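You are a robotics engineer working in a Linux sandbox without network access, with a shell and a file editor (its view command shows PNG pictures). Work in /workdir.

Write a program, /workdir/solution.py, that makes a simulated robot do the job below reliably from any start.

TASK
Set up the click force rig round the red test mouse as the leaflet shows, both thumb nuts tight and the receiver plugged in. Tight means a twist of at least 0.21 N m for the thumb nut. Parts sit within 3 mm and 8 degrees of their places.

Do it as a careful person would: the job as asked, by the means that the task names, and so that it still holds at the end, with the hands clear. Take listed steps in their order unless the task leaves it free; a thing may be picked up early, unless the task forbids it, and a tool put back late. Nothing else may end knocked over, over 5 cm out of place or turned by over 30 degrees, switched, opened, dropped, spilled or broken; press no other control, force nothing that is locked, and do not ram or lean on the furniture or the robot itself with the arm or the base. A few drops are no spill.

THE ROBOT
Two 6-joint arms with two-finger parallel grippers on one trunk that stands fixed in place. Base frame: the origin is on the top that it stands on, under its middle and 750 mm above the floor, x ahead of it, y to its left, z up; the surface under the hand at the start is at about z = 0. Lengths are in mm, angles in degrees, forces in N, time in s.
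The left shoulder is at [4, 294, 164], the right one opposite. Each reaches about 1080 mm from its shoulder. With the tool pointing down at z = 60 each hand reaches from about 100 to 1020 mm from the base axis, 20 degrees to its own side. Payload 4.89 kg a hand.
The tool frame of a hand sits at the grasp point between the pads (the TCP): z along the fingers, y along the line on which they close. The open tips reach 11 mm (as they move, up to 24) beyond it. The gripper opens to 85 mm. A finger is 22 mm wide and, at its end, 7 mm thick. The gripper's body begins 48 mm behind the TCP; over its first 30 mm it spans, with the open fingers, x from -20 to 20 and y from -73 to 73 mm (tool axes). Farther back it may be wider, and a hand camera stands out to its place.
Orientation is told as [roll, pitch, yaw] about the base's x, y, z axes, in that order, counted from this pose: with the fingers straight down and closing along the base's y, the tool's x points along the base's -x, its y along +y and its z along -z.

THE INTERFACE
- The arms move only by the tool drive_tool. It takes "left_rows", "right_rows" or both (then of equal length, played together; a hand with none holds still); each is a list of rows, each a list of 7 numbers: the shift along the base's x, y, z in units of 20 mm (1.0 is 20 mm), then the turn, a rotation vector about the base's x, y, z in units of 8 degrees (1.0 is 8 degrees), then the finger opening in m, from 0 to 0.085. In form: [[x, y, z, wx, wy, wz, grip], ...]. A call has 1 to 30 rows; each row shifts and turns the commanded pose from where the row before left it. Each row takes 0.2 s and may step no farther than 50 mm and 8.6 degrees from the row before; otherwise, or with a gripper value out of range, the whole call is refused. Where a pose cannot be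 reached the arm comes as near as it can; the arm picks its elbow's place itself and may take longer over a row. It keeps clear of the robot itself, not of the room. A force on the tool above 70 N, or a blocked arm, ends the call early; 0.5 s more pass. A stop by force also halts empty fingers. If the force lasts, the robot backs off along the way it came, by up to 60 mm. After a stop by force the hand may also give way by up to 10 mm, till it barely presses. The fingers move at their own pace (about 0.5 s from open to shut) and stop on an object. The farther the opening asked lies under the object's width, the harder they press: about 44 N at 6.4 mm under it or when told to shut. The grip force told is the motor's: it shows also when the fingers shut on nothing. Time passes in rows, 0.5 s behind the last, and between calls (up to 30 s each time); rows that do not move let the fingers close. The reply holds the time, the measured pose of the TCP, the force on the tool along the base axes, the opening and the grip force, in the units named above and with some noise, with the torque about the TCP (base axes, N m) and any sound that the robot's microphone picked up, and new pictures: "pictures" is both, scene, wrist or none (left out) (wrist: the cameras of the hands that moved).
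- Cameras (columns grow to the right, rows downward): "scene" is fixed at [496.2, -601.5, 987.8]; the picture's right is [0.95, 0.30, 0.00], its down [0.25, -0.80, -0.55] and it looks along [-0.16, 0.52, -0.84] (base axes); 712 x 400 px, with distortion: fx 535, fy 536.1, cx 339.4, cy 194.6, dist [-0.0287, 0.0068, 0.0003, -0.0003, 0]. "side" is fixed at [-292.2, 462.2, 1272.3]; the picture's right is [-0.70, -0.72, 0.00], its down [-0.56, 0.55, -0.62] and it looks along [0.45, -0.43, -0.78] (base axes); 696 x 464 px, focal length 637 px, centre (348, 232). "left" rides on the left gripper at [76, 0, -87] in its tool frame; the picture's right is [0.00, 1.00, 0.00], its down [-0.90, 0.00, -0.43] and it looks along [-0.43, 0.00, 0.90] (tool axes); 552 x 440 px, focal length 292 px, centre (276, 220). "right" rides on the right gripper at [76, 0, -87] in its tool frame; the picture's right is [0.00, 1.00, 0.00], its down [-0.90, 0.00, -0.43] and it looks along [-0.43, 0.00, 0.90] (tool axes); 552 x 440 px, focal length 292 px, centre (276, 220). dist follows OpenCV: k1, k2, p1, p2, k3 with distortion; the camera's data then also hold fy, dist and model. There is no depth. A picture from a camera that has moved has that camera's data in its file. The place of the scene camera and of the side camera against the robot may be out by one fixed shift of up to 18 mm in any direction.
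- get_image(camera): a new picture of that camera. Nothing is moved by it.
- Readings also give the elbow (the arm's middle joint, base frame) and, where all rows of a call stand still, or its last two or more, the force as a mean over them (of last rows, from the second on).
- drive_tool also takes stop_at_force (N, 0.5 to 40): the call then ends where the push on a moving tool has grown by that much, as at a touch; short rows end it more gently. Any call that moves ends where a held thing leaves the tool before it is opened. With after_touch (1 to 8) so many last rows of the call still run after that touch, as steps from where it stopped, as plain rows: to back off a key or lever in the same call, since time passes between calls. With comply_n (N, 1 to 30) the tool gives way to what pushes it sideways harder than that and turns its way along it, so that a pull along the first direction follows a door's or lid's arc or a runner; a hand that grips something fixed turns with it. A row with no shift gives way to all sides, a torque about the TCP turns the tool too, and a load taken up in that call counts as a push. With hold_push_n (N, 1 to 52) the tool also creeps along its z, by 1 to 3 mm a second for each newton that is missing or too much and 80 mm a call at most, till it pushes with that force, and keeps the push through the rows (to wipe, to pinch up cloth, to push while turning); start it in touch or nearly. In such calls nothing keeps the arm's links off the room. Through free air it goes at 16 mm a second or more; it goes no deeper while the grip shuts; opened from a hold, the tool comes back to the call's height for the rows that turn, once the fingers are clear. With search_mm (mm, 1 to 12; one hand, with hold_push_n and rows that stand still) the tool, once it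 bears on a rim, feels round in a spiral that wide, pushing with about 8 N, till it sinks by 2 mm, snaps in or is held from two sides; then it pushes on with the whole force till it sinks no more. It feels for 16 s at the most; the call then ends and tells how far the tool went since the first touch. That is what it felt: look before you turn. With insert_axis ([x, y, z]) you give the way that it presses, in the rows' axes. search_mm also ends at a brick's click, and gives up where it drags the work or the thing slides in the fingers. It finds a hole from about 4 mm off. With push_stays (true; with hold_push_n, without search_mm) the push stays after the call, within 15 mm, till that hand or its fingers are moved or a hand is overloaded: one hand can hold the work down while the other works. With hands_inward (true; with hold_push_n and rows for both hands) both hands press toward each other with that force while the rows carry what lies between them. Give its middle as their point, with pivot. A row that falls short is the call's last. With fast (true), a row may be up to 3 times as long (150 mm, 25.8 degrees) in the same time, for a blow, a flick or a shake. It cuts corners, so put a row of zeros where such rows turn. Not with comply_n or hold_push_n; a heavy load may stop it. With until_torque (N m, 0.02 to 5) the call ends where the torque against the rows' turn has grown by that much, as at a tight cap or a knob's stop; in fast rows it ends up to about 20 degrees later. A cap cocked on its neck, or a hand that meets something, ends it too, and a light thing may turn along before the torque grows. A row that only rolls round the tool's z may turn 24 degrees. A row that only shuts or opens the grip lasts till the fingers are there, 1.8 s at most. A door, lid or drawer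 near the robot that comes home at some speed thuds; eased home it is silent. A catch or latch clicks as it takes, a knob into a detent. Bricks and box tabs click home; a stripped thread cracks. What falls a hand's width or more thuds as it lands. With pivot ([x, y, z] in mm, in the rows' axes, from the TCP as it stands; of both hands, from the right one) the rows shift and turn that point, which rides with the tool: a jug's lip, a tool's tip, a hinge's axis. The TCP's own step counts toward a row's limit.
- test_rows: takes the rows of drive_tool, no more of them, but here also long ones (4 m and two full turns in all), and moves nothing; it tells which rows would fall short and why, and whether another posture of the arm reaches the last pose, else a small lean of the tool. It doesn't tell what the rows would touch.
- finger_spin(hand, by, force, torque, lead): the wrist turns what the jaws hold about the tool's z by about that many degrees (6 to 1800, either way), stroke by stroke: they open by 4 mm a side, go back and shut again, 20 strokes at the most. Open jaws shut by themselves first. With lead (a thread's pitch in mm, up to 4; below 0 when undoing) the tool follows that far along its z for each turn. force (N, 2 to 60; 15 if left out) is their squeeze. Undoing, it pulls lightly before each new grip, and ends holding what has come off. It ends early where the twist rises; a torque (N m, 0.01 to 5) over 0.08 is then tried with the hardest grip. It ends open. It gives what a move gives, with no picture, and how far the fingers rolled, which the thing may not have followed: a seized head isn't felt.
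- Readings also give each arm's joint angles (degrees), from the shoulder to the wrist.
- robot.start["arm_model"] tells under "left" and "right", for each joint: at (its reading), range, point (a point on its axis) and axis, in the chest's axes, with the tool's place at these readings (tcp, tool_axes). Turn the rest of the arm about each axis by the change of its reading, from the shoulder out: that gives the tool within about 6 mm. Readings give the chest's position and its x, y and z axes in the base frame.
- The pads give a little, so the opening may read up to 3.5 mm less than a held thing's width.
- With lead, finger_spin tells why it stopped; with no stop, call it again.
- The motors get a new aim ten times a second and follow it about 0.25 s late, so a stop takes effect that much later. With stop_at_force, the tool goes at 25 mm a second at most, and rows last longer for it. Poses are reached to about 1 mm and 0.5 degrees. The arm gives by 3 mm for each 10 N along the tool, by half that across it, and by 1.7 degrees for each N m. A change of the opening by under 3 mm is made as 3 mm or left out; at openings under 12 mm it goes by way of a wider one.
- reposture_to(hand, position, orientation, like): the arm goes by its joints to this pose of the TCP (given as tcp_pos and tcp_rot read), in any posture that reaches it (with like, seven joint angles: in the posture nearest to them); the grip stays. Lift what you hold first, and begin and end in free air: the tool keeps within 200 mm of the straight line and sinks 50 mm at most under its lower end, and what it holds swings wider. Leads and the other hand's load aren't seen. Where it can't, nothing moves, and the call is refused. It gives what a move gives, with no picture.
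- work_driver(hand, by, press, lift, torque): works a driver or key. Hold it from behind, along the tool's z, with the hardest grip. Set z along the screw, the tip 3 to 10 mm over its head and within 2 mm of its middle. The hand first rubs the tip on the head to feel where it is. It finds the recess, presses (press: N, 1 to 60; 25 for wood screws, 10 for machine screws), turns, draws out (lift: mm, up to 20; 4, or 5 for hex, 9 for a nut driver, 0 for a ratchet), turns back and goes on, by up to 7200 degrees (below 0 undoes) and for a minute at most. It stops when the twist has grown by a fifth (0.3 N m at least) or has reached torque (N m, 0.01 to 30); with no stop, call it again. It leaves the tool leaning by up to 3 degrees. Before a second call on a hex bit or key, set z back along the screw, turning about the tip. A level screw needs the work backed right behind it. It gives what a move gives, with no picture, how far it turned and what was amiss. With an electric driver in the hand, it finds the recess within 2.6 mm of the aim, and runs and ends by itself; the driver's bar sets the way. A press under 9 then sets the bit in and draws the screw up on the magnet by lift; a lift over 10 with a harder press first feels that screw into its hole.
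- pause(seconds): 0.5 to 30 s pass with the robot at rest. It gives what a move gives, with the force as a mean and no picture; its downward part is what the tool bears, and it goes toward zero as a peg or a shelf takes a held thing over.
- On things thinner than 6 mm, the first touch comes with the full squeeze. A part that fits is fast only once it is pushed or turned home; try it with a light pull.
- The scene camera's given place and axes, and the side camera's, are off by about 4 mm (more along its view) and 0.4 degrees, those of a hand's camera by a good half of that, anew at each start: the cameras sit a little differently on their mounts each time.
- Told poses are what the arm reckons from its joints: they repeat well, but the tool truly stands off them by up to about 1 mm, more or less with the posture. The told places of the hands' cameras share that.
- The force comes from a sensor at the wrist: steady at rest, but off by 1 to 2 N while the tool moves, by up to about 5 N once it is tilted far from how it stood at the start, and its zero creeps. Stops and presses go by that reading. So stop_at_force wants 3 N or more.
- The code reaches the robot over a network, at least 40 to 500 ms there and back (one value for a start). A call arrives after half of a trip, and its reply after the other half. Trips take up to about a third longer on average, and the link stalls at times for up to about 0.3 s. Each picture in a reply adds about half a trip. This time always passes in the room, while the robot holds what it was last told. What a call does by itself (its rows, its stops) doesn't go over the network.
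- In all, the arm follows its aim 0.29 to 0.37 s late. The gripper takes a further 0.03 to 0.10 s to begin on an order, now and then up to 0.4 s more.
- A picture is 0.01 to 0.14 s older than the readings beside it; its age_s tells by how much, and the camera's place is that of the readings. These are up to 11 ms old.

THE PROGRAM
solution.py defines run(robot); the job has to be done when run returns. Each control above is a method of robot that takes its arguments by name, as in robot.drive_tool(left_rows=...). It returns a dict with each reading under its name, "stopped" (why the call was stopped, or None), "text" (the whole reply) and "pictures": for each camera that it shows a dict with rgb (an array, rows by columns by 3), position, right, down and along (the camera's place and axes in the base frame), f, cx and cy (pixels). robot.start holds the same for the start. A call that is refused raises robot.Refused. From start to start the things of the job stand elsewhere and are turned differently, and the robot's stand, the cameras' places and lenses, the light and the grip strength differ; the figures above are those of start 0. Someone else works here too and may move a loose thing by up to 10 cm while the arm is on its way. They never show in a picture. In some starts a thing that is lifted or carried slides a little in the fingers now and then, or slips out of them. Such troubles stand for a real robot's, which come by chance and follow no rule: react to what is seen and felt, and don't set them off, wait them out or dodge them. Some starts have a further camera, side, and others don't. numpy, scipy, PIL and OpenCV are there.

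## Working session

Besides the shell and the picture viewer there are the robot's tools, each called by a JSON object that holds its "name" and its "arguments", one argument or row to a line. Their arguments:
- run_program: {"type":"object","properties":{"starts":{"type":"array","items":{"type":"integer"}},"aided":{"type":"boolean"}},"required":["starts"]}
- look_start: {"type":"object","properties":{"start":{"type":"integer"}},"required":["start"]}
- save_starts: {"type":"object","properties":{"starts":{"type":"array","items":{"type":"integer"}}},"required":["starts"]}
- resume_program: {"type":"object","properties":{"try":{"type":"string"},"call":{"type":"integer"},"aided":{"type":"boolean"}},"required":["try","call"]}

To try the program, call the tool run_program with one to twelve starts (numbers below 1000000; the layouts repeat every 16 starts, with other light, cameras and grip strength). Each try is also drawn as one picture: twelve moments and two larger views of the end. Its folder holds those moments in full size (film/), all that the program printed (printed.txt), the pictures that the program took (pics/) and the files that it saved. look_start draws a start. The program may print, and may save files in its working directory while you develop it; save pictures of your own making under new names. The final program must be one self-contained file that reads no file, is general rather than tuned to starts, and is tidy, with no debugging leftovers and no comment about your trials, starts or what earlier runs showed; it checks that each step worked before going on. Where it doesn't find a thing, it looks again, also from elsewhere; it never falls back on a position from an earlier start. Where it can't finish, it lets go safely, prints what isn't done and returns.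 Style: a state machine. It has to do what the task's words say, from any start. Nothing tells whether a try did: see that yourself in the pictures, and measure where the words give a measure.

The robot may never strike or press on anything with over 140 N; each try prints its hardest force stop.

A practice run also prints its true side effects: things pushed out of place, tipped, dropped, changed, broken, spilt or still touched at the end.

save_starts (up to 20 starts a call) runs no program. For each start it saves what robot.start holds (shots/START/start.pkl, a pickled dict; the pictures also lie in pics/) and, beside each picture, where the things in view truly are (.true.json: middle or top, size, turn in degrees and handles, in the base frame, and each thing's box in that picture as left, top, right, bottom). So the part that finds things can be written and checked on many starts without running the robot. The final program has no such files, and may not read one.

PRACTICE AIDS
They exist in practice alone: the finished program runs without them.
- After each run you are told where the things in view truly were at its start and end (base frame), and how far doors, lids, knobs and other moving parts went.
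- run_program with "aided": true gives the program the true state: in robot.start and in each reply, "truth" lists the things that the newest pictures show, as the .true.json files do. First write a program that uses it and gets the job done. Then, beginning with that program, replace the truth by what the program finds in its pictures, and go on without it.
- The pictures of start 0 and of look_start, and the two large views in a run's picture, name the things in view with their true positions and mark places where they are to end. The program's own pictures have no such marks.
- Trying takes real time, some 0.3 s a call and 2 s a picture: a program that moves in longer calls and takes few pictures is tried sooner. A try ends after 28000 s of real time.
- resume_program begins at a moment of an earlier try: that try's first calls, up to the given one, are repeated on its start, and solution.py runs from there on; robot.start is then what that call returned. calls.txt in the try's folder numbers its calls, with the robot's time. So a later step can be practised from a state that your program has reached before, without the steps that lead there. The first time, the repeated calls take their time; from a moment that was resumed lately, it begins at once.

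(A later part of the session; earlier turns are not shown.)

```bash
cd /workdir && ls && grep " RES" runs/018_*/notes.txt | cut -c1-260
```

```text
__pycache__
build.sh
d1.py
dev.py
e1.py
ed.py
g1.py
k2.npy
m1.py
m2.py
m3.py
m4.py
m5.py
m6.py
m7.py
m8.py
m9.py
meas.py
mk.py
mont.py
nb.sh
nt.sh
o.png
p1.py
pics
runs
scenes
shots
slid.py
solution.py
src
src_old
start0
t1.py
t2.py
top.py
v
x1.py
x2.py
x3.py
x4.py
x5.py
x6.py
xlib.py
xm.py
xrec.py
runs/018_start1/notes.txt:514  RES 1 [0.6 1.4] 0.25 [-0.3 -1. ] [ 3.  -1.  -0.7] [ 4. -2.] b:25 15 66/4 p:26 15 74/4 w:28 14 93/4
runs/018_start1/notes.txt:606  RES 1 [0.9 1.1] 0.7 [ 0.1 -1.1] [-1.3  0.4 -5.5] [-2. -1.] b:25 15 65/0 p:25 15 69/2 w:24 15 88/2
runs/018_start1/notes.txt:824  RES 1 [1.6 1.7] 0.7 [0.5 0.3] [ 1.   0.3 -5.3] [ 0. -1.] b:25 15 65/0 p:26 16 69/1 w:26 15 88/1
runs/018_start1/notes.txt:948  RES 1 [1.3 0.9] 0.25 [0.1 0.4] [ 1.   0.5 -5.6] [ 2. -2.] b:25 15 65/1 p:25 16 69/2 w:26 15 88/2
runs/018_start13/notes.txt:500  RES 1 [1.7 1. ] 0.7 [-0.9  0.1] [ 0.3  1.2 -0.1] [1. 2.] b:25 15 65/0 p:25 16 74/2 w:26 16 93/2
runs/018_start13/notes.txt:582  RES 1 [1.2 0.9] 0.7 [0.  0.3] [1.6 1.  0.2] [3. 2.] b:25 15 65/3 p:26 16 74/4 w:27 16 93/4
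runs/018_start14/notes.txt:569  RES 1 [0.8 1.5] 0.7 [-0.2  1.7] [ 0.6  0.4 -0.4] [ 1. -1.] b:25 15 65/0 p:26 16 74/2 w:26 15 93/2
runs/018_start14/notes.txt:686  RES 1 [1.6 1.2] 0.7 [-0.   0.6] [ 1.3 -3.6 -0.8] [ 2. -5.] b:26 14 66/5 p:26 13 73/5 w:26 11 92/5
runs/018_start15/notes.txt:541  RES 1 [1.6 1.3] 0.25 [0.4 2. ] [ 0.6 -3.  -0.6] [ 1. -4.] b:25 14 66/4 p:25 13 74/4 w:25 11 92/4
runs/018_start15/notes.txt:621  RES 1 [1.  1.1] 0.7 [-0.1  0.4] [ 1.1  1.8 -0.2] [2. 1.] b:25 15 65/0 p:25 16 74/2 w:26 16 93/2
runs/018_start15/notes.txt:703  RES 1 [0.4 1.6] 0.7 [-0.   1.3] [0.8 1.2 0.1] [3. 1.] b:25 15 65/2 p:26 16 74/2 w:26 16 93/2
runs/018_start15/notes.txt:783  RES 1 [1.1 0.9] 0.7 [0.1 1.3] [ 1.1  1.  -0. ] [1. 1.] b:25 15 65/0 p:25 16 74/1 w:26 16 93/1
runs/018_start15/notes.txt:815  RES 2 [0.  1.7] 0.7 [-0.   0.6] [ 0.4 -1.1  0.9] [ 1. -1.] b:25 -15 65/0 p:25 -15 75/2 w:26 -15 93/2 W:26 15 93/1
runs/018_start15/notes.txt:896  RES 2 [1.3 0.7] 0.25 [ 0.  -0.8] [ 1.  -1.2  0.4] [ 1. -1.] b:25 -15 65/0 p:26 -15 75/1 w:26 -16 93/1 W:21 9 89/13
runs/018_start5/notes.txt:537  RES 1 [0.4 1.1] 0.7 [-0.5  0. ] [ 2.  -0.  -0.1] [4. 0.] b:25 15 65/3 p:26 15 74/4 w:27 15 93/4
runs/018_start5/notes.txt:616  RES 1 [1.7 0.2] 0.7 [-0.6  0.7] [0.3 1.5 0.4] [0. 3.] b:25 15 65/2 p:25 16 74/3 w:25 16 93/3
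runs/018_start5/notes.txt:697  RES 1 [0.1 0.5] 0.25 [-1.1  1.3] [ 0.9  0.6 -0. ] [2. 1.] b:25 15 65/1 p:26 15 74/2 w:26 15 93/2
runs/018_start5/notes.txt:774  RES 1 [0.4 0.6] 0.7 [-0.3  0.8] [0.6 0.4 0.1] [2. 1.] b:25 15 65/0 p:25 15 74/2 w:26 15 93/2
runs/018_start5/notes.txt:806  RES 2 [0.8 0.5] 0.7 [ 0.5 -0.7] [ 1.1 -1.3  0.4] [ 2. -1.] b:25 -15 65/1 p:25 -15 75/2 w:26 -16 93/2 W:26 15 93/1
runs/018_start6/notes.txt:623  RES 1 [0.1 0.7] 0.7 [0.2 1.1] [ 0.9  0.4 -0.1] [ 2. -1.] b:25 15 65/0 p:26 15 74/2 w:26 15 92/2
runs/018_start6/notes.txt:721  RES 1 [0.5 1.3] 0.25 [-0.6 -0.4] [ 4.5  2.6 -0.2] [6. 4.] b:26 15 66/7 p:27 16 74/7 w:30 17 93/7
runs/018_start6/notes.txt:807  RES 1 [0.2 0.7] 0.25 [-0.1  0.5] [ 4.   2.7 -0.4] [5. 3.] b:25 15 66/5 p:27 16 74/6 w:29 17 93/6
runs/018_start6/notes.txt:888  RES 1 [1.2 1.7] 0.7 [-2.1 -1.2] [ 3.5  1.6 -0.6] [5. 2.] b:25 15 66/4 p:26 16 74/5 w:29 16 93/5
runs/018_start6/notes.txt:965  RES 2 [1.1 0.5] 0.25 [-0.9  1. ] [1.6 0.2 0.2] [3. 1.] b:25 -14 65/1 p:26 -15 74/3 w:27 -14 93/3 W:29 16 92/4
runs/018_start6/notes.txt:1050  RES 2 [0.9 0.6] 0.7 [-0.5 -1.2] [ 2.1 -1.4 -0. ] [ 3. -0.] b:25 -15 65/3 p:26 -15 75/3 w:27 -16 93/3 W:29 13 92/6
runs/018_start7/notes.txt:506  RES 1 [0.6 1.3] 0.7 [-0.4  0.6] [ 2.   0.5 -0.3] [4. 1.] b:25 15 65/3 p:26 16 74/4 w:27 16 93/4
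runs/018_start7/notes.txt:594  RES 1 [0.6 0.2] 0.25 [-0.1  0.6] [ 1.3  0.8 -0.2] [2. 1.] b:25 15 65/1 p:26 16 74/2 w:26 16 93/2
runs/018_start7/notes.txt:679  RES 1 [0.9 1.2] 0.7 [-0.4 -0.1] [ 0.5  1.9 -0.1] [1. 2.] b:25 16 65/1 p:25 17 74/2 w:26 17 93/2
runs/018_start7/notes.txt:763  RES 1 [1.6 1. ] 0.7 [-0.4 -0.3] [0.9 2.2 0.1] [2. 3.] b:25 16 65/3 p:26 17 74/3 w:26 17 93/3
runs/018_start7/notes.txt:796  RES 2 [1.6 1.5] 0.25 [-0.6 -1.5] [ 0.9  0.4 -0.6] [2. 2.] b:25 -14 65/0 p:26 -14 74/2 w:26 -14 93/2 W:26 17 93/2
runs/018_start7/notes.txt:886  RES 2 [1.4 0.5] 0.7 [ 0. -1.] [ 1.1 -1.4 -0.1] [ 1. -0.] b:25 -15 65/0 p:26 -15 74/1 w:26 -16 93/1 W:25 16 93/0
runs/018_start7/notes.txt:965  RES 2 [0.3 0.1] 0.25 [ 0.5 -0.9] [1.9 2.9 0.3] [3. 4.] b:26 -13 66/4 p:26 -13 74/5 w:27 -11 93/5 W:17 14 89/14
runs/018_start7/notes.txt:1094  RES 2 [0.8 0. ] 0.7 [ 0.2 -0.7] [ 0.9 -1.9  0.2] [ 2. -2.] b:25 -15 65/2 p:26 -16 75/2 w:26 -16 93/2 W:15 17 89/18
runs/018_start9/notes.txt:521  RES 1 [0.1 0.9] 0.25 [0.1 0.6] [ 2.2 -0.1  0.8] [ 3. -0.] b:25 15 65/2 p:26 15 75/3 w:27 15 93/3
runs/018_start9/notes.txt:603  RES 1 [1.4 1.6] 0.7 [0.4 0.3] [0.9 1.8 0.8] [2. 1.] b:25 15 65/2 p:26 16 75/2 w:26 16 93/2
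runs/018_start9/notes.txt:686  RES 1 [0.  1.5] 0.7 [0.6 0.3] [1.5 1.5 0.9] [2. 2.] b:25 15 65/3 p:26 16 75/3 w:27 16 93/3
runs/018_start9/notes.txt:767  RES 1 [1.5 0. ] 0.7 [ 0.7 -0.4] [1.7 2.9 0.7] [3. 5.] b:26 15 66/5 p:26 16 75/5 w:27 17 93/5
runs/018_start9/notes.txt:839  RES 2 [1.2 0. ] 0.25 [-1.3 -1.3] [ 3.3  1.  -0.1] [6. 2.] b:26 -15 66/5 p:27 -14 74/6 w:29 -13 93/6 W:27 17 93/5
runs/018_start9/notes.txt:929  RES 2 [1.2 1.6] 0.7 [-0.7 -1.2] [ 1.6 -1.3  0.8] [ 2. -1.] b:25 -15 65/1 p:26 -16 74/2 w:27 -16 93/2 W:26 18 93/5
runs/018_start9/notes.txt:1012  RES 2 [0.8 1.4] 0.7 [ 0.4 -1.6] [ 1.3 -0.9  0.2] [2. 1.] b:25 -15 65/0 p:26 -16 74/1 w:27 -15 93/1 W:25 19 93/6
runs/018_start9/notes.txt:1098  RES 2 [1.6 1.1] 0.7 [ 0.7 -2. ] [ 1.8 -0.6  0.6] [2. 1.] b:25 -15 65/1 p:26 -16 74/2 w:27 -15 93/2 W:24 19 93/6
```

```bash
cd /workdir && cat build.sh && cat x6.py && cat xrec.py && wc -l src/* && cat src/70_job.py
```

```text
cd /workdir; cat src/*.py xrec.py > solution.py; [ -n "$1" ] && echo "RESUME=('$1',$2)" >> solution.py; [ -n "$3" ] && cat $3 >> solution.py; python -m py_compile solution.py
def tr(job):
    P=np.round(job.scene.fittings['plate'].pose[:3,3]/10)*10;T={}
    for e in [x[2] for x in LOG if x[0]=='get_image'][-3:]:
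        for t in e['truth']:
            if t['centre'][2]>62 and 'nut' not in t['name']:
                own=(t['centre'][1]-P[1])*job.step.seat[1,3]>0;k=t['name'].split()[-1][0]
                if own or k=='w':T[k if own else 'W']='%d %d %d/%d'%(*(np.array(t['centre'])-P),t['tilt'])
    return ' '.join(k+':'+T[k] for k in 'bpwW' if k in T)
def meas(job,tag):
    st=job.step;spot=apply(job.seat,(0,0,9));R=[];ps=[]
    for turned in (-80,80):
        h=job.arms.hover(spot,tool_pose((0,0,75)),turned)
        views=job.arms.look_twice(h);rig=job.rig=rig_in(job.scene,views);p=part_on(rig@st.seat,st,job.scene,views)
        if p:ps.append(inverse(rig)@p.pose);R.append(p.centre-apply(rig@st.seat,(0,0,9)))
    job.mouth=np.mean(ps,0)
    print(job.robot.n,st.name[-1],tag,np.mean(R,0).round(1),(R[0]-R[-1])[:2].round(1),np.degrees(job.mouth[:2,2]).round(),tr(job),flush=True)
verify0,true0,align0=Job.verify,Job.true_up,Job.align;RNG=np.random.default_rng();sits0=sits;LAST={}
def sits(part,seat):
    LAST['off']=part.centre-apply(seat,part.shape.centre);LAST['tilt']=np.degrees(part.pose[:2,2]);LAST['pose']=part.pose;return sits0(part,seat)
def true_up(self):
    global TIP
    TIP=self.step.tip=RNG.uniform(0,1.7,2).round(1);return true0(self)
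def align(self):
    global OUTWARD
    OUTWARD=RNG.choice([.25,.7]);return align0(self)
def verify(self):
    st=self.step;LAST.clear();nxt=verify0(self)
    if st.kind=='plunger' and LAST:st.seen=LAST['off'][:2].round(1)
    if st.kind!='weight' or not LAST:return nxt
    note(0,' RES',st.name[-1],st.guide.tip,OUTWARD,st.guide.seen,LAST['off'].round(1),LAST['tilt'].round(),tr(self))
    st.n=getattr(st,'n',0)+1;st.failures=st.guide.failures=0
    if st.n>=4:
        if not st.part:st.part=Thing('weight',self.seat);self.scene.build(st.part)
        return self.choose if st is not self.steps[-1] else self.finish
    if st.part:self.reopen(st)
    self.mouth=LAST['pose'];return self.adjust
Job.verify,Job.true_up,Job.align=verify,true_up,align

import pickle,time,traceback
np.set_printoptions(suppress=True,linewidth=200,precision=2)
LOG=[]
class Rec:
    def __init__(s,r):
        s.r=r;s.start=r.start;s.Refused=r.Refused;s.n=0;s.pics=0;s.keep('start',{},r.start)
    def keep(s,name,kw,d):
        e=dict(d);e['pictures']={c:{k:v for k,v in p.items() if k!='rgb'} for c,p in d.get('pictures',{}).items()};LOG.append((name,kw,e))
    def __getattr__(s,name):
        def call(**kw):
            d=getattr(s.r,name)(**kw);s.n+=1;s.keep(name,kw,d);return d
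        return call
def dump(job):
    return dict(fittings=[(t.kind,t.pose.copy(),t.score) for t in job.scene.fittings.values() if t],loose=[(t.kind,t.pose.copy(),t.score) for t in job.scene.loose],built=[(t.kind,t.pose.copy(),t.score) for t in job.scene.built],
                cams={h.side:(h.camera.mount_error,list(h.camera.offsets[:12]),list(h.camera.tints)) for h in job.arms.hands},hands={h.side:(h.aim,h.pose,h.gap,h.load and h.load.kind,h.grip) for h in job.arms.hands})
NOTES=open('notes.txt','w');SNAP={};GRIPS={}
def said(hand):
    t=hand.reply['text'];return ' '.join(l for l in t.split('\n') if not l.startswith(('left','right','clock','chest'))).replace('; the commanded pose is now the measured one','')[:300]
JOB=[]
def note(job,*a):
    job=JOB[0]
    if a[0] in(' grip',' held'):GRIPS[job.robot.n]=(job.hand.load.kind,job.hand.grip.copy(),a[0])
    if a[0]=='choose':SNAP[job.robot.n]=dict(dump(job),done=[s.part is not None for s in job.steps])
    print(job.robot.n,*([job.step.name] if a[0]=='approach' else []),*[round(float(x),2) if isinstance(x,(float,np.floating)) else x for x in a],file=NOTES,flush=True)
def restore(job,D):
    job.scene.fittings={k:Thing(k,p,s) for k,p,s in D['fittings']};job.scene.loose=[Thing(*t) for t in D['loose']];job.scene.built=[Thing(*t) for t in D['built']]
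    for h in job.arms.hands:h.camera=Camera(*D['cams'][h.side]);h.opening=h.gap
    for s,t in zip([s for s,d in zip(job.steps,D['done']) if d],job.scene.built):s.part=t;s.fastened=s.touched=True
RESUME=None
def run(robot):
    if RESUME and 'arm_model' not in robot.start:robot.start['arm_model']=pickle.load(open('/workdir/shots/0/start.pkl','rb'))['arm_model']
    job=Job(Rec(robot));t=time.time();JOB.append(job)
    try:
        if RESUME:
            restore(job,pickle.load(open(f'/workdir/runs/{RESUME[0]}/snap.pkl','rb'))[RESUME[1]]);job.survey=job.choose;job.surveyed=True;job.last_seen=job.scene.fittings['plate'].centre
        job.run()
    except Exception:traceback.print_exc()
    print(job.robot.n,'calls','real',round(time.time()-t),'cpu',round(time.process_time()))
    pickle.dump(dump(job),open('scene.pkl','wb'));pickle.dump(LOG,open('log.pkl','wb'));pickle.dump(GRIPS,open('grips.pkl','wb'));pickle.dump(SNAP,open('snap.pkl','wb'))
    95 src/10_geometry.py
    99 src/20_body.py
   212 src/30_shapes.py
   263 src/40_vision.py
    84 src/45_finding.py
   201 src/47_scene.py
   256 src/50_hand.py
   251 src/60_planning.py
   148 src/65_crew.py
   485 src/70_job.py
  2094 total
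# ---------------------------------------------------------------------------- the job

def tool_for(hand, goal):
    """The tool pose, turned as little as may be, that brings the hand's load to the goal."""
    held, part = hand.aim @ hand.grip, PARTS[hand.load.kind]
    tilt = np.cross(held[:3, 2], goal[:3, 2])
    held = turn(unit(tilt), np.degrees(np.arctan2(np.linalg.norm(tilt), held[:3, 2] @ goal[:3, 2]))) @ held
    if part.symmetry:
        held = held @ turn(Z, wrapped(rotation_between(held, goal) @ goal[:3, 2], part.symmetry))
    held[:3, 3] = goal[:3, 3]
    return held @ inverse(hand.grip)


class Job:
    """A state machine: each state is a method that returns the next state, or None at the end."""
    PATIENCE = 14  # setbacks at one step before the job is given up

    def __init__(self, robot):
        self.robot, self.scene, self.steps = robot, Scene(), leaflet_steps()
        self.arms = Arms(robot, self.scene)
        self.step, self.plan, self.hand = self.steps[0], None, self.arms.hands[0]
        self.rig, self.goal, self.mouth, self.last_seen = None, None, None, None
        self.surveyed = False

    def run(self):
        state = self.survey
        while state:
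            note(self, state.__name__)  # DEV
            try:
                following = state()
            except (Trouble, self.robot.Refused) as trouble:
                print(f"{self.step.name}: {trouble}")
                note(self, 'TROUBLE', trouble)  # DEV
                self.step.failures += 1
                following = {self.give_up: self.finish, self.finish: None}.get(state, self.recover)
            exhausted = self.step.failures >= self.PATIENCE and state not in (self.give_up, self.finish)
            state = self.give_up if exhausted else following
        undone = [step.name for step in self.steps if not step.part]
        print("Not done: " + ", ".join(undone) if undone else "The rig is set up.")

    @property
    def seat(self):
        return self.scene.fittings["plate"].pose @ self.step.seat

    def planner(self, thing):
        return Planner(self.scene, self.arms.hands, thing)

    def reopen(self, step):
        self.scene.built.remove(step.part)
        step.part, step.failures = None, step.failures + 3

    # ------------------------------------------------------------------------ finding the parts

    def survey(self):
        """Finds the plate and the leaflet, calibrates the hands' cameras on the plate, and lists the loose parts."""
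        hands, fittings = self.arms.hands, self.scene.fittings
        for hand in hands:
            hand.move(raised(hand.aim, max(340 - hand.aim[2, 3], 0)))
        self.arms.rest_both()
        views = {hand: self.arms.look_round(hand, self.step.failures) for hand in hands}
        both = sum(views.values(), [])
        plate, leaflet = find_by_holes("plate", PIN_HOLES, PLATE_TOP, both), find_leaflet(both)
        if not (plate and leaflet):
            raise Trouble(f"the {'leaflet' if plate else 'base plate'} is not in sight")
        fittings.update(plate=plate, leaflet=leaflet)
        for hand in hands[::-1]:
            views[hand] += self.arms.calibrate(hand)
            views[hand] += self.arms.look_from(hand, [tool_pose(apply(leaflet.pose, (50, 280 * hand.outward, 240)), 0, 10)])
            for view in views[hand]:
                view.place(hand.camera.mount_error)
                view.mask_robot()
        both = sum(views.values(), [])
        fittings["leaflet"] = find_leaflet(both) or leaflet
        self.scene.update(both)
        self.surveyed, self.last_seen = True, plate.centre
        note(self, ' '.join(f'{t.kind[:4]}{t.score:.2f}' for t in sorted(self.scene.things, key=lambda t: t.kind)))  # DEV
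        return self.choose

    def choose(self):
        """Takes up the leaflet's next open step, and picks a part and a plan for it."""
        open_steps = [step for step in self.steps if not step.part]
        if not open_steps:
            return self.inspect
        self.step = open_steps[0]
        if self.step.touched:
            return self.verify
        for thing in sorted(self.scene.loose_of(self.step.kind), key=lambda thing: thing.failures / 4 - thing.score):
            self.plan, self.last_seen = self.planner(thing).plan(self.seat), thing.centre
            if self.plan:
                return self.approach
        return self.search

    def search(self):
        """Looks for a part: where one was last seen, then from high over the bench, then closely all over it."""
        known, attempt = self.scene.loose_of(self.step.kind), self.step.failures
        spots = sorted(np.mgrid[40:640:140, -560:561:160, 0:1].reshape(3, -1).T,
                       key=lambda spot: np.linalg.norm(spot - self.last_seen))
        looks = itertools.chain((self.arms.look_at(self.last_seen, 170, 40 * attempt + turned) for turned in (-90, 90)),
                                (self.arms.look_round(hand, attempt) for hand in (self.hand, self.hand.other)),
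                                (self.arms.look_at(spot, 150, 40 * attempt) for spot in spots))
        self.step.failures += 0.5
        for views in looks:
            self.scene.update(views)
            if any(all(distance(thing.pose, old.pose) > 8 for old in known) for thing in self.scene.loose_of(self.step.kind)):
                return self.choose
        self.step.failures += 4
        self.step.touched = True
        return self.choose

    # ------------------------------------------------------------------------ taking and carrying

    def approach(self):
        """Brings the hand over the part, and makes sure from there that the plan still fits."""
        views = []
        for _ in range(3):
            plan = self.plan
            note(self, ' plan', plan.hand.side, plan.thing.centre, plan.pick.pose[:3, 3], plan.grip[:3, 3], plan.seats, plan.cost, plan.pick.opening)  # DEV
            self.come_over()
            views.append(self.hand.look())
            self.scene.update(views)
            thing = self.scene.nearest(plan.thing, 15)
            if thing is None:
                raise Trouble("the part is no longer where it was seen")
            again = self.planner(thing).plan(self.seat)
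            if again is None:
                raise Trouble("there is no room to take the part")
            note(self, ' seen', thing.centre - plan.thing.centre, thing.score, thing.tilt)  # DEV
            self.plan = again
            if again.hand is plan.hand and np.linalg.norm(rotation_between(plan.pick.pose, again.pick.pose)) < 20:
                return self.grasp
        self.come_over()
        return self.grasp

    def come_over(self):
        plan = self.plan
        self.hand, self.last_seen = plan.hand, plan.thing.centre
        self.hand.opening = plan.pick.opening
        poses = raised(plan.pick.pose, Planner.HOVER), plan.pick.pose
        if not (self.arms.reach(self.hand, *poses, plan.put.pose) or self.arms.reach(self.hand, *poses)):
            self.hand.unreachable.append(plan.pick.pose)
            raise Trouble("no clear way leads to the part")

    def take_hold(self):
        plan, hand = self.plan, self.hand
        thing, hand.opening = plan.thing, plan.pick.opening
        thing.failures += 1
        hand.settle(raised(plan.pick.pose, Planner.HOVER - 12))
        if hand.feel(plan.pick.pose, 8, step=4):
            raise Trouble("the fingers met something on their way down")
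        hand.set_fingers(plan.hold.width - 9)
        note(self, ' shut', hand.gap, plan.hold.width, hand.pose[:3, 3] - plan.pick.pose[:3, 3], hand.force, hand.reply[hand.side + '_finger_force'])  # DEV
        if not plan.hold.fills(hand.gap):
            raise Trouble("the fingers did not close on the part")
        view = hand.look()
        thing.pose = view.tool @ plan.grip
        thing.pose[2, 3] = (plan.pick.pose @ plan.grip)[2, 3]
        free = sliding(unit(np.cross(view.tool[:3, 1], Z))) + (turning(thing, Z) if thing.shape.radius > 30 else [])
        found = fit(thing, [view], free, 2, self.scene.things)
        hand.load, hand.grip = thing, inverse(view.tool) @ (found if found.edges > 25 else thing).pose
        self.scene.loose.remove(thing)
        note(self, ' grip', hand.grip[:3, 3] - plan.grip[:3, 3], found.score, found.edges)  # DEV

    def grasp(self):
        self.take_hold()
        if not self.plan.hold.bears:
            return self.drag
        self.hand.move(raised(self.hand.aim, Planner.HOVER), step=12)
        return self.carry

    def drag(self):
        """Slides the part over the bench, as far toward its freer place as it goes without force."""
        self.hand.feel(raised(self.plan.put.pose, 1), 8, 4)
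        self.goal = self.hand.load.pose
        self.goal = upright(self.goal[:3, 3] * (1, 1, 0), heading(self.goal[:3, 0]))
        return self.release

    def carry(self):
        plan, hand = self.plan, self.hand
        self.goal = plan.put.pose @ plan.grip
        height = max(self.step.depth + 18, 56 - self.goal[2, 3]) if plan.seats else Planner.HOVER
        if not self.arms.reach(hand, raised(plan.put.pose, height), plan.put.pose):
            hand.unreachable.append(plan.put.pose)
            raise Trouble("no clear way leads to the part's place")
        return self.align

    def align(self):
        """Looks from just over the part's place at how the part lies in the hand, and where exactly it has to go."""
        hand, step = self.hand, self.step
        views = self.arms.look_twice(hand)
        if not self.plan.hold.fills(hand.gap):
            raise Trouble("the part is no longer in the hand")
        before, hand.grip = hand.grip, grip_in(hand, views)
< truncated lines 282-300 >
...     others = [thing for thing in self.scene.things if thing is not step.guide.part]
            found = fit(guide, views, sliding(X, Y, Z), 0, others, within=(self.mouth[:3, 3], 32))
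            self.mouth[:3, 3] = apply(found.pose @ inverse(ideal), self.mouth[:3, 3])
            note(self, ' guide', self.mouth[:3, 3] - raised(self.goal, step.depth)[:3, 3], found.pose[:3, 3] - ideal[:3, 3], found.score, found.edges)  # DEV
            self.goal = raised(self.mouth, -step.depth)
        if step.delicate:
            self.goal = rig @ step.leaning(WEIGHT_REST * (step.kind == "weight"))
        return self.enter

    # ------------------------------------------------------------------------ putting in place

    def set_down(self):
        hand = self.hand
        home = tool_for(hand, self.goal)
        hand.settle(raised(home, 45))
        if hand.feel(raised(home, 8), 6, 4):
            hand.unreachable.append(self.plan.put.pose)
            raise Trouble("something is in the way on the bench")
        hand.feel(raised(home, -3), 3.5, 0.7)
        note(self, ' down', hand.pose[:3, 3] - home[:3, 3], hand.force)  # DEV
        return self.release

    def enter(self):
        """Starts the part into its hole or onto its post; a plunger is too easily pushed over to feel round on."""
        hand, step = self.hand, self.step
        mouth, step.touched = tool_for(hand, self.mouth), True
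        self.plan.tries += 1
        entered, ahead = min(4.0, (step.depth - step.short) / 2), unit(np.cross(mouth[:3, 1], Z))
        for offset in (0, 1.2, -1.2, 2.4, -2.4) if step.delicate else (0,):
            entry = shift(offset * ahead) @ mouth
            hand.move(raised(entry, 14))
            hand.settle(raised(entry, 4))
            caught = hand.feel(raised(entry, -6), 3 if step.delicate else 5, 0.6 if step.delicate else 1.0)
            note(self, ' in', caught, hand.pose[:3, 3] - mouth[:3, 3], hand.force)  # DEV
            if not caught or hand.pose[2, 3] < mouth[2, 3] - entered:
                return self.lower
        if not step.delicate:
            hand.press(6)
            note(self, ' search', hand.pose[:3, 3] - mouth[:3, 3], hand.force, said(hand))  # DEV
            if hand.pose[2, 3] < mouth[2, 3] - entered:
                self.goal = shift((hand.pose - mouth)[:3, 3] * (1, 1, 0)) @ self.goal
                return self.lower
        raise Trouble("the part does not go in")

    def lower(self):
        hand, step = self.hand, self.step
        home = tool_for(hand, raised(self.goal, step.short))
        caught = hand.pose[2, 3] > home[2, 3] + 6 and hand.feel(raised(home, 3), 5, 2.5)
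        if not caught and hand.pose[2, 3] > home[2, 3] + 0.5:
            hand.feel(raised(home, 0 if step.delicate else -3), 3.5, 0.7)
        note(self, ' down', caught, hand.pose[:3, 3] - home[:3, 3], hand.force)  # DEV
        if hand.pose[2, 3] > home[2, 3] + 1.8 and not (step.delicate or step.kind == "receiver"):
            hand.press(6)
            note(self, ' press', hand.pose[:3, 3] - home[:3, 3], hand.force, said(hand))  # DEV
        return {"receiver": self.plug_in, "bridge": self.set_back, "nut": self.tighten,
                "weight": self.balance}.get(step.kind, self.release)

    def plug_in(self):
        """Pushes the receiver home; it is fast if it snaps in, or else if it withstands a light pull."""
        hand = self.hand
        hand.press(28)
        note(self, ' plug', hand.pose[:3, 3] - tool_for(hand, self.goal)[:3, 3], hand.force, said(hand))  # DEV
        if "snap" not in hand.heard:
            if not hand.feel(raised(hand.aim, 5), 3, 0.3):
                raise Trouble("the receiver does not catch in its socket")
            hand.press(28)
        self.step.fastened = True
        return self.release

    def set_back(self):
        """Draws the bridge back against its posts, which makes up for the forward lean of the weights."""
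        hand = self.hand
        hand.feel(shift(-2.5 * self.rig[:3, 0]) @ hand.aim, 4, 0.5)
        note(self, ' back', hand.pose[:3, 3] - tool_for(hand, self.goal)[:3, 3], hand.force, said(hand))  # DEV
        return self.release

    def tighten(self):
        hand = self.hand
        hand.load = None
        for _ in range(5):
            stopped = hand.spin(by=1440, force=20, torque=NUT_TORQUE, lead=THREAD_PITCH)
            note(self, ' spin', hand.pose[:3, 3], hand.gap, said(hand))  # DEV
            if stopped:
                break
        if "rose to the torque" not in stopped:
            raise Trouble("the nut did not come tight")
        self.step.fastened = True
        return self.release

    def balance(self):
        """A weighted plunger is top-heavy, and slides off the sloping button unless it leans a little downhill."""
        hand, step = self.hand, self.step
        for lean in (WEIGHT_PUSH, WEIGHT_REST):
            hand.settle(tool_for(hand, raised(self.rig @ step.leaning(lean), step.short)))
            note(self, ' lean', hand.load.centre - apply(self.rig @ step.seat, (0, 0, 9)), hand.force)  # DEV
        return self.release

    def release(self):
        hand, plan = self.hand, self.plan
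        hand.load = None
        hand.set_fingers(max(plan.put.opening, hand.opening))
        hand.move(raised(hand.aim, Planner.HOVER), step=12)
        if plan.seats:
            return self.true_up if self.step.kind == "plunger" else self.verify
        self.scene.loose.append(Thing(plan.thing.kind, self.goal))
        self.scene.update([hand.look()])
        self.step.failures += 0.5
        return self.choose

    def true_up(self):
        """Stands the plunger upright in the middle of its loose guide, by pinching it from two sides in turn."""
        step, hand, width = self.step, self.hand, PARTS["plunger"].holds[0].width
        axis, height = step.leaning(0) @ shift(TIP[0], TIP[1] * np.sign(step.seat[1, 3]), 0), 48 + tip_reach(width)
        pinches = [axis @ tool_pose((0, 0, height), yaw) for yaw in (40, 130, 220, 310)]
        pinches = np.array([pose @ shift(4 * np.sign(pose[1, 0] * pose[1, 3]), 0, 0) for pose in pinches])
        costs = self.planner(Thing(step.kind, self.seat)).arm_costs(hand, self.rig @ pinches, width)
        first, hand.opening = int(np.argmin(costs + np.roll(costs, -1))), width + 16
        for index in sorted((first, (first + 1) % 4), key=lambda index: costs[index]):
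            if not self.arms.reach(hand, raised(self.rig @ pinches[index], 40)):
                raise Trouble("no clear way leads to the plunger")
            pose = rig_in(self.scene, [hand.look()]) @ pinches[index]
            if hand.feel(pose, 4, 3):
                raise Trouble("the fingers met something on their way down")
            hand.trim(pose, (0, 0, height))
            hand.pinch(width - 4)
            note(self, ' pinch', hand.gap, apply(inverse(pose) @ hand.pose, (0, 0, height))[1], hand.force)  # DEV
            hand.pinch(width + 16)
            hand.move(raised(hand.aim, 40), step=10)
        step.fastened = True
        return self.verify

    # ------------------------------------------------------------------------ checking

    def verify(self):
        """Looks at the step's seat: the part is in place, or it needs another touch, or it is not there."""
        step, spot = self.step, apply(self.seat, SHAPES[self.step.kind].centre)
        sightings, hand = [], self.hand
        for turned in (-80, 80, 0) if step.kind == "weight" else (0, 70, -70):
            if turned or np.linalg.norm(hand.aim[:3, 3] - spot - Planner.HOVER * Z) > 50:
                hand = self.arms.hover(spot, tool_pose((0, 0, 80)), turned + 40 * np.sin(step.failures)) or hand
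            views = self.arms.look_twice(hand)
            self.rig = rig_in(self.scene, views)
            part = part_on(self.rig @ step.seat, step, self.scene, views)
            sightings += [inverse(self.rig) @ part.pose] if part else []
            if step.kind == "weight" and len(sightings) == 1 and turned:
                continue
            if part and step.kind == "weight":
                part.pose = self.rig @ np.mean(sightings, axis=0)
            if part and sits(part, self.rig @ step.seat) and (step.fastened or step.kind not in NEED_FASTENING):
                step.part = Thing(step.kind, self.seat)
                self.scene.build(step.part)
                return self.choose
            if len(sightings) > 1:
                break
        if sightings:
            self.goal, self.mouth = self.rig @ step.seat, self.rig @ sightings[-1]
            return self.adjust
        step.touched = False
        self.scene.update(views)
        return self.choose

    def adjust(self):
        """Takes hold again of a part that is on its seat, but not home, not straight or not fast."""
        step, middle = self.step, SHAPES[self.step.kind].centre
        step.failures += 1
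        if step.kind == "weight":
            return self.take_off
        if step.kind == "plunger" and (self.mouth - self.goal)[2, 3] < 4:
            return self.true_up
        part = Thing(step.kind, shift(apply(self.mouth, middle) - apply(self.goal, middle)) @ self.goal)
        self.scene.forget_at(part)
        plan = self.planner(part).plan_to_seat(self.goal)
        if plan is None:
            raise Trouble("there is no room to set the part right")
        self.plan = plan
        self.scene.loose.append(part)
        self.come_over()
        self.take_hold()
        above = max(self.hand.load.pose[2, 3] - self.goal[2, 3], 0) + 2 * step.delicate
        self.hand.feel(raised(tool_for(self.hand, self.goal), above), 5, 0.7)
        return self.lower

    def take_off(self):
        """Takes a weight that leans too far off again, so that its plunger can be stood up anew."""
        step, hold = self.step, PARTS["weight"].holds[0]
        weight, wanted = Thing("weight", inverse(self.rig) @ self.mouth), Thing("weight", step.leaning(WEIGHT_REST))
        middle = shift(wanted.centre[0], weight.centre[1], wanted.centre[2]) @ turn(X, -np.degrees(weight.pose[1, 2]))
        point = (0, 2 * np.sign(step.seat[1, 3]), tip_reach(hold.width) - 4)
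        tools = np.array([middle @ tool_pose(point, yaw) for yaw in (90, -90)])
        costs = {(hand, index): cost for hand in self.arms.hands
                 for index, cost in enumerate(self.planner(weight).arm_costs(hand, self.rig @ tools, hold.width))}
        hand, index = min(costs, key=costs.get)
        self.hand, hand.opening = hand, hold.width + 2 * abs(weight.centre - wanted.centre)[0] + 14
        grip, stance = inverse(tools[index]) @ middle @ shift(-weight.shape.centre), Stance(self.rig @ tools[index], hand.opening, 0)
        self.plan = Plan(hand, weight, hold, grip, stance, replace(stance, pose=self.seat @ inverse(grip)), True, 0)
        if not self.arms.reach(hand, raised(stance.pose, 45)):
            raise Trouble("no clear way leads to the weight")
        self.rig = rig_in(self.scene, [hand.look()])
        if hand.feel(self.rig @ tools[index], 4, 3):
            raise Trouble("the fingers met something on their way down")
        hand.pinch(hold.width - 9)
        note(self, ' pinch', hand.side, hand.gap, hand.force)  # DEV
        if not hold.fills(hand.gap):
            raise Trouble("the fingers did not close on the part")
        hand.load, hand.grip, step.touched, step.guide.fastened = weight, grip, False, False
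        self.reopen(step.guide)
        straight = tool_for(hand, self.rig @ wanted.pose)
        if hand.feel(raised(straight, 3), 5, 0.7) or hand.feel(raised(straight, 50), 5, 2):
            raise Trouble("the weight does not come off")
        self.plan = self.planner(weight).replan(self.plan, None) or self.plan
        return self.give_up if self.plan.seats else self.carry

    def inspect(self):
        """Looks over the finished rig from both sides, and takes up again any step whose part is out of place."""
        plate, sitting = self.scene.fittings["plate"], set()
        for turned in (-90, 0, 90):
            hand = self.arms.hover(plate.centre, tool_pose((10, 0, 125)), turned)
            views = self.arms.look_twice(hand or self.hand)
            rig = rig_in(self.scene, views)
            for step in set(self.steps) - sitting:
                part = step.kind in ON_SHOW and part_on(rig @ step.seat, step, self.scene, views)
                if step.kind not in ON_SHOW or (part and sits(part, rig @ step.seat)):
                    sitting.add(step)
            if len(sitting) == len(self.steps):
                return self.finish
        for step in set(self.steps) - sitting:
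            self.reopen(step)
        return self.choose

    # ------------------------------------------------------------------------ setbacks and the end

    def recover(self):
        """Backs straight up; a part still in the hand gets a new plan, by way of the bench after two vain tries."""
        hand, plan, step = self.hand, self.plan, self.step
        reply = self.robot.pause(seconds=1.5)
        for each in self.arms.hands:
            each.read(reply)
        if not self.surveyed:
            return self.survey
        if hand.load and plan.hold.fills(hand.gap):
            clear = self.seat[2, 3] + step.depth + 18 if distance(hand.load.pose, self.seat) < 100 else 0
            lift = max(clear, 56) - lowest(hand.load.pose[None], hand.load.shape.boxes)[0]
            if not hand.feel(raised(hand.aim, max(lift, 1)), 15, 4):
                if plan.tries >= 2 and step.kind == "receiver":
                    step.seat = step.seat @ turn(Z, 180)
                again = self.planner(hand.load).replan(plan, self.seat if plan.seats and plan.tries < 2 else None)
                self.plan = again or plan
                return self.carry if again else self.give_up
        if hand.load:
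            self.last_seen, hand.load = hand.pose[:3, 3], None
            step.touched |= np.linalg.norm((hand.pose - self.seat)[:2, 3]) < 60
        if plan:
            hand.set_fingers(max(plan.hold.width + 7, hand.gap + 4, hand.opening))
        for each in self.arms.hands:
            if Space(self.scene).travel_room(each, [each.aim])[2:4].min() < -2:
                each.feel(raised(each.aim, Planner.HOVER), 15, 5)
        self.scene.update([hand.look()])
        return self.choose

    def give_up(self):
        """Lowers what the hand still holds till it bears on something, and lets go."""
        hand = self.hand
        if hand.load:
            plan = self.planner(hand.load).replan(self.plan, None)
            if plan:
                self.arms.reach(hand, raised(plan.put.pose, Planner.HOVER))
            hand.feel(raised(hand.aim, -hand.aim[2, 3]), 4, 2)
            hand.load = None
            hand.set_fingers(hand.gap + 10)
        if hand.aim[2, 3] < 150:
            hand.feel(raised(hand.aim, Planner.HOVER), 15, 5)
        return self.finish

    def finish(self):
        self.arms.rest_both()
```

```bash
cd /workdir && sed -n 165,205p src/70_job.py; cat src/10_geometry.py src/20_body.py
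```

```text
        if not self.plan.hold.bears:
            return self.drag
        self.hand.move(raised(self.hand.aim, Planner.HOVER), step=12)
        return self.carry

    def drag(self):
        """Slides the part over the bench, as far toward its freer place as it goes without force."""
        self.hand.feel(raised(self.plan.put.pose, 1), 8, 4)
        self.goal = self.hand.load.pose
        self.goal = upright(self.goal[:3, 3] * (1, 1, 0), heading(self.goal[:3, 0]))
        return self.release

    def carry(self):
        plan, hand = self.plan, self.hand
        self.goal = plan.put.pose @ plan.grip
        height = max(self.step.depth + 18, 56 - self.goal[2, 3]) if plan.seats else Planner.HOVER
        if not self.arms.reach(hand, raised(plan.put.pose, height), plan.put.pose):
            hand.unreachable.append(plan.put.pose)
            raise Trouble("no clear way leads to the part's place")
        return self.align

    def align(self):
        """Looks from just over the part's place at how the part lies in the hand, and where exactly it has to go."""
        hand, step = self.hand, self.step
        views = self.arms.look_twice(hand)
        if not self.plan.hold.fills(hand.gap):
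            raise Trouble("the part is no longer in the hand")
        before, hand.grip = hand.grip, grip_in(hand, views)
        if np.abs(apply(hand.grip - before, hand.load.shape.points)).max() > 3:
            raise Trouble("the part has slid in the fingers")
        for view in views:
            view.clear[view.silhouette([Thing(hand.load.kind, view.tool @ hand.grip)], margin=3)] = 0
        if not self.plan.seats:
            self.scene.update(views)
            return self.set_down
        rig = self.rig = rig_in(self.scene, views)
        self.goal = rig @ step.seat
        self.mouth = raised(self.goal, step.depth)
        if step.guide:
            ideal = rig @ step.guide.seat
            guide = part_on(ideal, step.guide, self.scene, views)
"""Sets up the click force rig round the red test mouse, in the order of its leaflet.

Lengths are in mm, angles in degrees, forces in N. A pose is a 4 x 4 matrix in the base frame.
"""
import copy
import functools
import itertools
from dataclasses import dataclass, field, replace

import cv2
import numpy as np
from scipy.ndimage import value_indices
from scipy.optimize import least_squares
from scipy.sparse.csgraph import dijkstra
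from scipy.spatial import ConvexHull, cKDTree
from scipy.spatial.transform import Rotation

# ---------------------------------------------------------------------------- geometry

X, Y, Z = np.eye(3)


class Trouble(Exception):
    """A step did not work out as planned."""


def shift(*vector):
    pose = np.eye(4)
    pose[:3, 3] = np.ravel(vector)
    return pose


def turn(axis, degrees=1.0):
    """The rotation about the axis by its length times the degrees."""
    pose = np.eye(4)
    pose[:3, :3] = cv2.Rodrigues(np.radians(degrees) * np.asarray(axis, float))[0]
    return pose


def apply(pose, points):
    return np.asarray(points, float) @ pose[:3, :3].T + pose[:3, 3]


def inverse(pose):
    return np.linalg.inv(pose)


def unit(vectors):
    return vectors / (np.linalg.norm(vectors, axis=-1, keepdims=True) + 1e-12)


def heading(vector):
    return float(np.degrees(np.arctan2(vector[1], vector[0])))


def wrapped(degrees, period=360.0):
    return (degrees + period / 2) % period - period / 2


def rotation_between(start, end):
    """The rotation vector, in degrees and base axes, that turns one pose into the other."""
    return Rotation.from_matrix(end[:3, :3] @ start[:3, :3].T).as_rotvec(degrees=True)


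def distance(first, second):
    return float(np.linalg.norm(first[:3, 3] - second[:3, 3]))


def raised(pose, height):
    return shift(0, 0, height) @ pose


def upright(point, yaw=0.0):
    return shift(point) @ turn(Z, yaw)


def tool_pose(point, yaw=0.0, lean=0.0):
    """The tool pointing down; a positive lean raises its camera's side."""
    return upright(point, yaw) @ turn(Y, 180.0 + lean)


def box_corners(low, high):
    return np.array(list(itertools.product(*zip(low, high))), float)


def circle(radius, z=0.0, centre=(0.0, 0.0), count=32):
    angles = np.arange(count) * 2 * np.pi / count
    return np.c_[centre[0] + radius * np.cos(angles), centre[1] + radius * np.sin(angles), np.full(count, z)]


def rectangle(half_x, half_y, z, centre=(0.0, 0.0)):
    return np.array([[centre[0] + a * half_x, centre[1] + b * half_y, z]
                     for a, b in ((1, 1), (-1, 1), (-1, -1), (1, -1))], float)


# ---------------------------------------------------------------------------- the robot's body

CAMERA_MOUNT = shift(75.7, 0, -87.3) @ turn(Y, -25.55) @ turn(Z, 90)
WIDE_OPEN = 85.0
FOOT_RADIUS = 85.0  # of the flange that an arm stands on


def tip_reach(gap):
    """How far the finger tips, which swing on links, reach beyond the TCP."""
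    return float(np.sqrt(57.15 ** 2 - (gap / 2 - 5.6) ** 2)) - 32.75


def hand_boxes(gap):
    """The hand as boxes in the tool frame; the first two are the pads."""
    tip, half = tip_reach(gap), gap / 2
    finger = [(11, half, half + 7.5, tip - 38, tip),
              (8, half, half + 14, tip - 38, tip - 8),
              (13.5, half, half + 22, tip - 56, tip - 38),
              (13.5, half, max(half + 31, 44), -58, tip - 45),
              (20, min(half, 22), half + 16, -60, tip - 58),
              (14, 0, max(half + 31, 66), -98, -56)]
    boxes = []
    for half_x, inner, outer, back, front in finger:
        boxes += [[(-half_x, inner, back), (half_x, outer, front)], [(-half_x, -outer, back), (half_x, -inner, front)]]
    boxes += [[(-32, -42, -85), (32, 42, -56)], [(-40, -42, -150), (40, 42, -80)],
              [(-64, -17, -118), (-30, 17, -64)], [(30, -17, -128), (104, 17, -80)]]
    return np.array(boxes, float)


def beads(start, end, radius, count):
    """Balls (x, y, z, radius) in a row, for a batch of poses."""
    share = np.linspace(0, 1, count)[:, None]
    centres = start[..., None, :] * (1 - share) + end[..., None, :] * share
    return np.concatenate([centres, np.full(centres.shape[:-1] + (1,), float(radius))], axis=-1)


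def ball_gap(first, second):
    """The least gap between two sets of balls, for each pose of the batch."""
    a, b = first[..., :3], np.swapaxes(second[..., :3], -1, -2)
    apart = np.sqrt(np.abs((a * a).sum(-1, keepdims=True) + (b * b).sum(-2, keepdims=True) - 2 * a @ b))
    return (apart - first[..., :, None, 3] - second[..., None, :, 3]).min(axis=(-1, -2))


MAST_POLE = beads(np.array([-15.0, 0.0, 110.0]), np.array([-140.0, 0.0, 760.0]), 24, 22)


class Linkage:
    """An arm's kinematics in its working posture, elbow up and wrist ahead."""
    UPPER, FORE, SIDESTEP, WRIST, TOOL = 425.0, 392.0, 134.0, 100.0, 242.0

    def __init__(self, model, chest):
        self.foot = np.add(chest, model["point"][0])
        self.sense = float(np.sign(model["axis"][0][2]))
        self.limits = np.delete(np.array(model["range"]), 2, axis=0)

    def easy_yaw(self, point):
        """The yaw of a tool pointing down at this point that leaves the last joint in the middle of its range."""
        flat = (point - self.foot)[:2]
        return heading(flat) - self.sense * np.degrees(np.arcsin(min(self.SIDESTEP / np.linalg.norm(flat), 1.0)))

    def solve(self, poses, gap):
        """Joint angles and the balls that fill each limb, for a batch of tool poses."""
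        tcp, across, closing, along = (poses[:, :3, k] for k in (3, 0, 1, 2))
        knuckle = tcp - self.TOOL * along
        flat = knuckle - self.foot
        radius = np.maximum(np.hypot(flat[:, 0], flat[:, 1]), self.SIDESTEP)
        swing = np.arctan2(flat[:, 1], flat[:, 0]) - self.sense * np.arcsin(self.SIDESTEP / radius)
        ahead = np.c_[np.cos(swing), np.sin(swing), 0 * swing]
        aside = self.sense * np.cross(Z, ahead)
        wrist_axis = self.sense * unit(np.cross(along, aside))
        wrist = knuckle - self.WRIST * wrist_axis
        out, up = ((wrist - self.foot) * ahead).sum(1), wrist[:, 2] - self.foot[2]
        cosine = (out ** 2 + up ** 2 - self.UPPER ** 2 - self.FORE ** 2) / (2 * self.UPPER * self.FORE)
        bend = np.arccos(np.clip(cosine, -1, 1))
        lift = np.arctan2(out, up) - np.arctan2(self.FORE * np.sin(bend), self.UPPER + self.FORE * np.cos(bend))
        nod = lift + bend + np.arctan2(wrist_axis[:, 2], (wrist_axis * ahead).sum(1))
        cant = np.arccos(np.clip((along * aside).sum(1), -1, 1))
        roll = self.sense * np.arctan2((wrist_axis * closing).sum(1), -(wrist_axis * across).sum(1))
        joints = np.degrees(np.c_[self.sense * swing, lift, bend, nod, cant, roll])

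        foot = self.foot + 0 * tcp
        elbow = foot + self.UPPER * (np.sin(lift)[:, None] * ahead + np.cos(lift)[:, None] * Z)
        spread = (gap / 2 + 8) * closing
        limbs = {
            "shoulder": [beads(foot - 130 * Z, foot + 20 * Z, 62, 5), beads(foot + 40 * aside, foot + 158 * aside, 60, 4)],
            "upper": [beads(foot + 138 * aside, elbow + 138 * aside, 50, 11),
                      beads(elbow + 27 * aside, elbow + 147 * aside, 56, 3)],
            "fore": [beads(elbow + 7 * aside, wrist - 127 * aside, 40, 11)],
            "wrist": [beads(wrist - 147 * aside, wrist, 40, 5), beads(wrist - 10 * wrist_axis, knuckle, 40, 4),
                      beads(knuckle - 20 * along, knuckle + 80 * along, 40, 4)],
            "hand": [beads(tcp - 140 * along, tcp - 90 * along, 42, 3),
                     beads(tcp - 105 * along + 84 * across, tcp - 90 * along - 46 * across, 26, 2),
                     beads(tcp - 72 * along - 46 * closing, tcp - 72 * along + 46 * closing, 26, 2),
                     beads(tcp - 32 * along + spread + 8 * closing, tcp + 10 * along + spread, 15, 3),
                     beads(tcp - 32 * along - spread - 8 * closing, tcp + 10 * along - spread, 15, 3)],
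        }
        return joints, {name: np.concatenate(rows, axis=1) for name, rows in limbs.items()}
```

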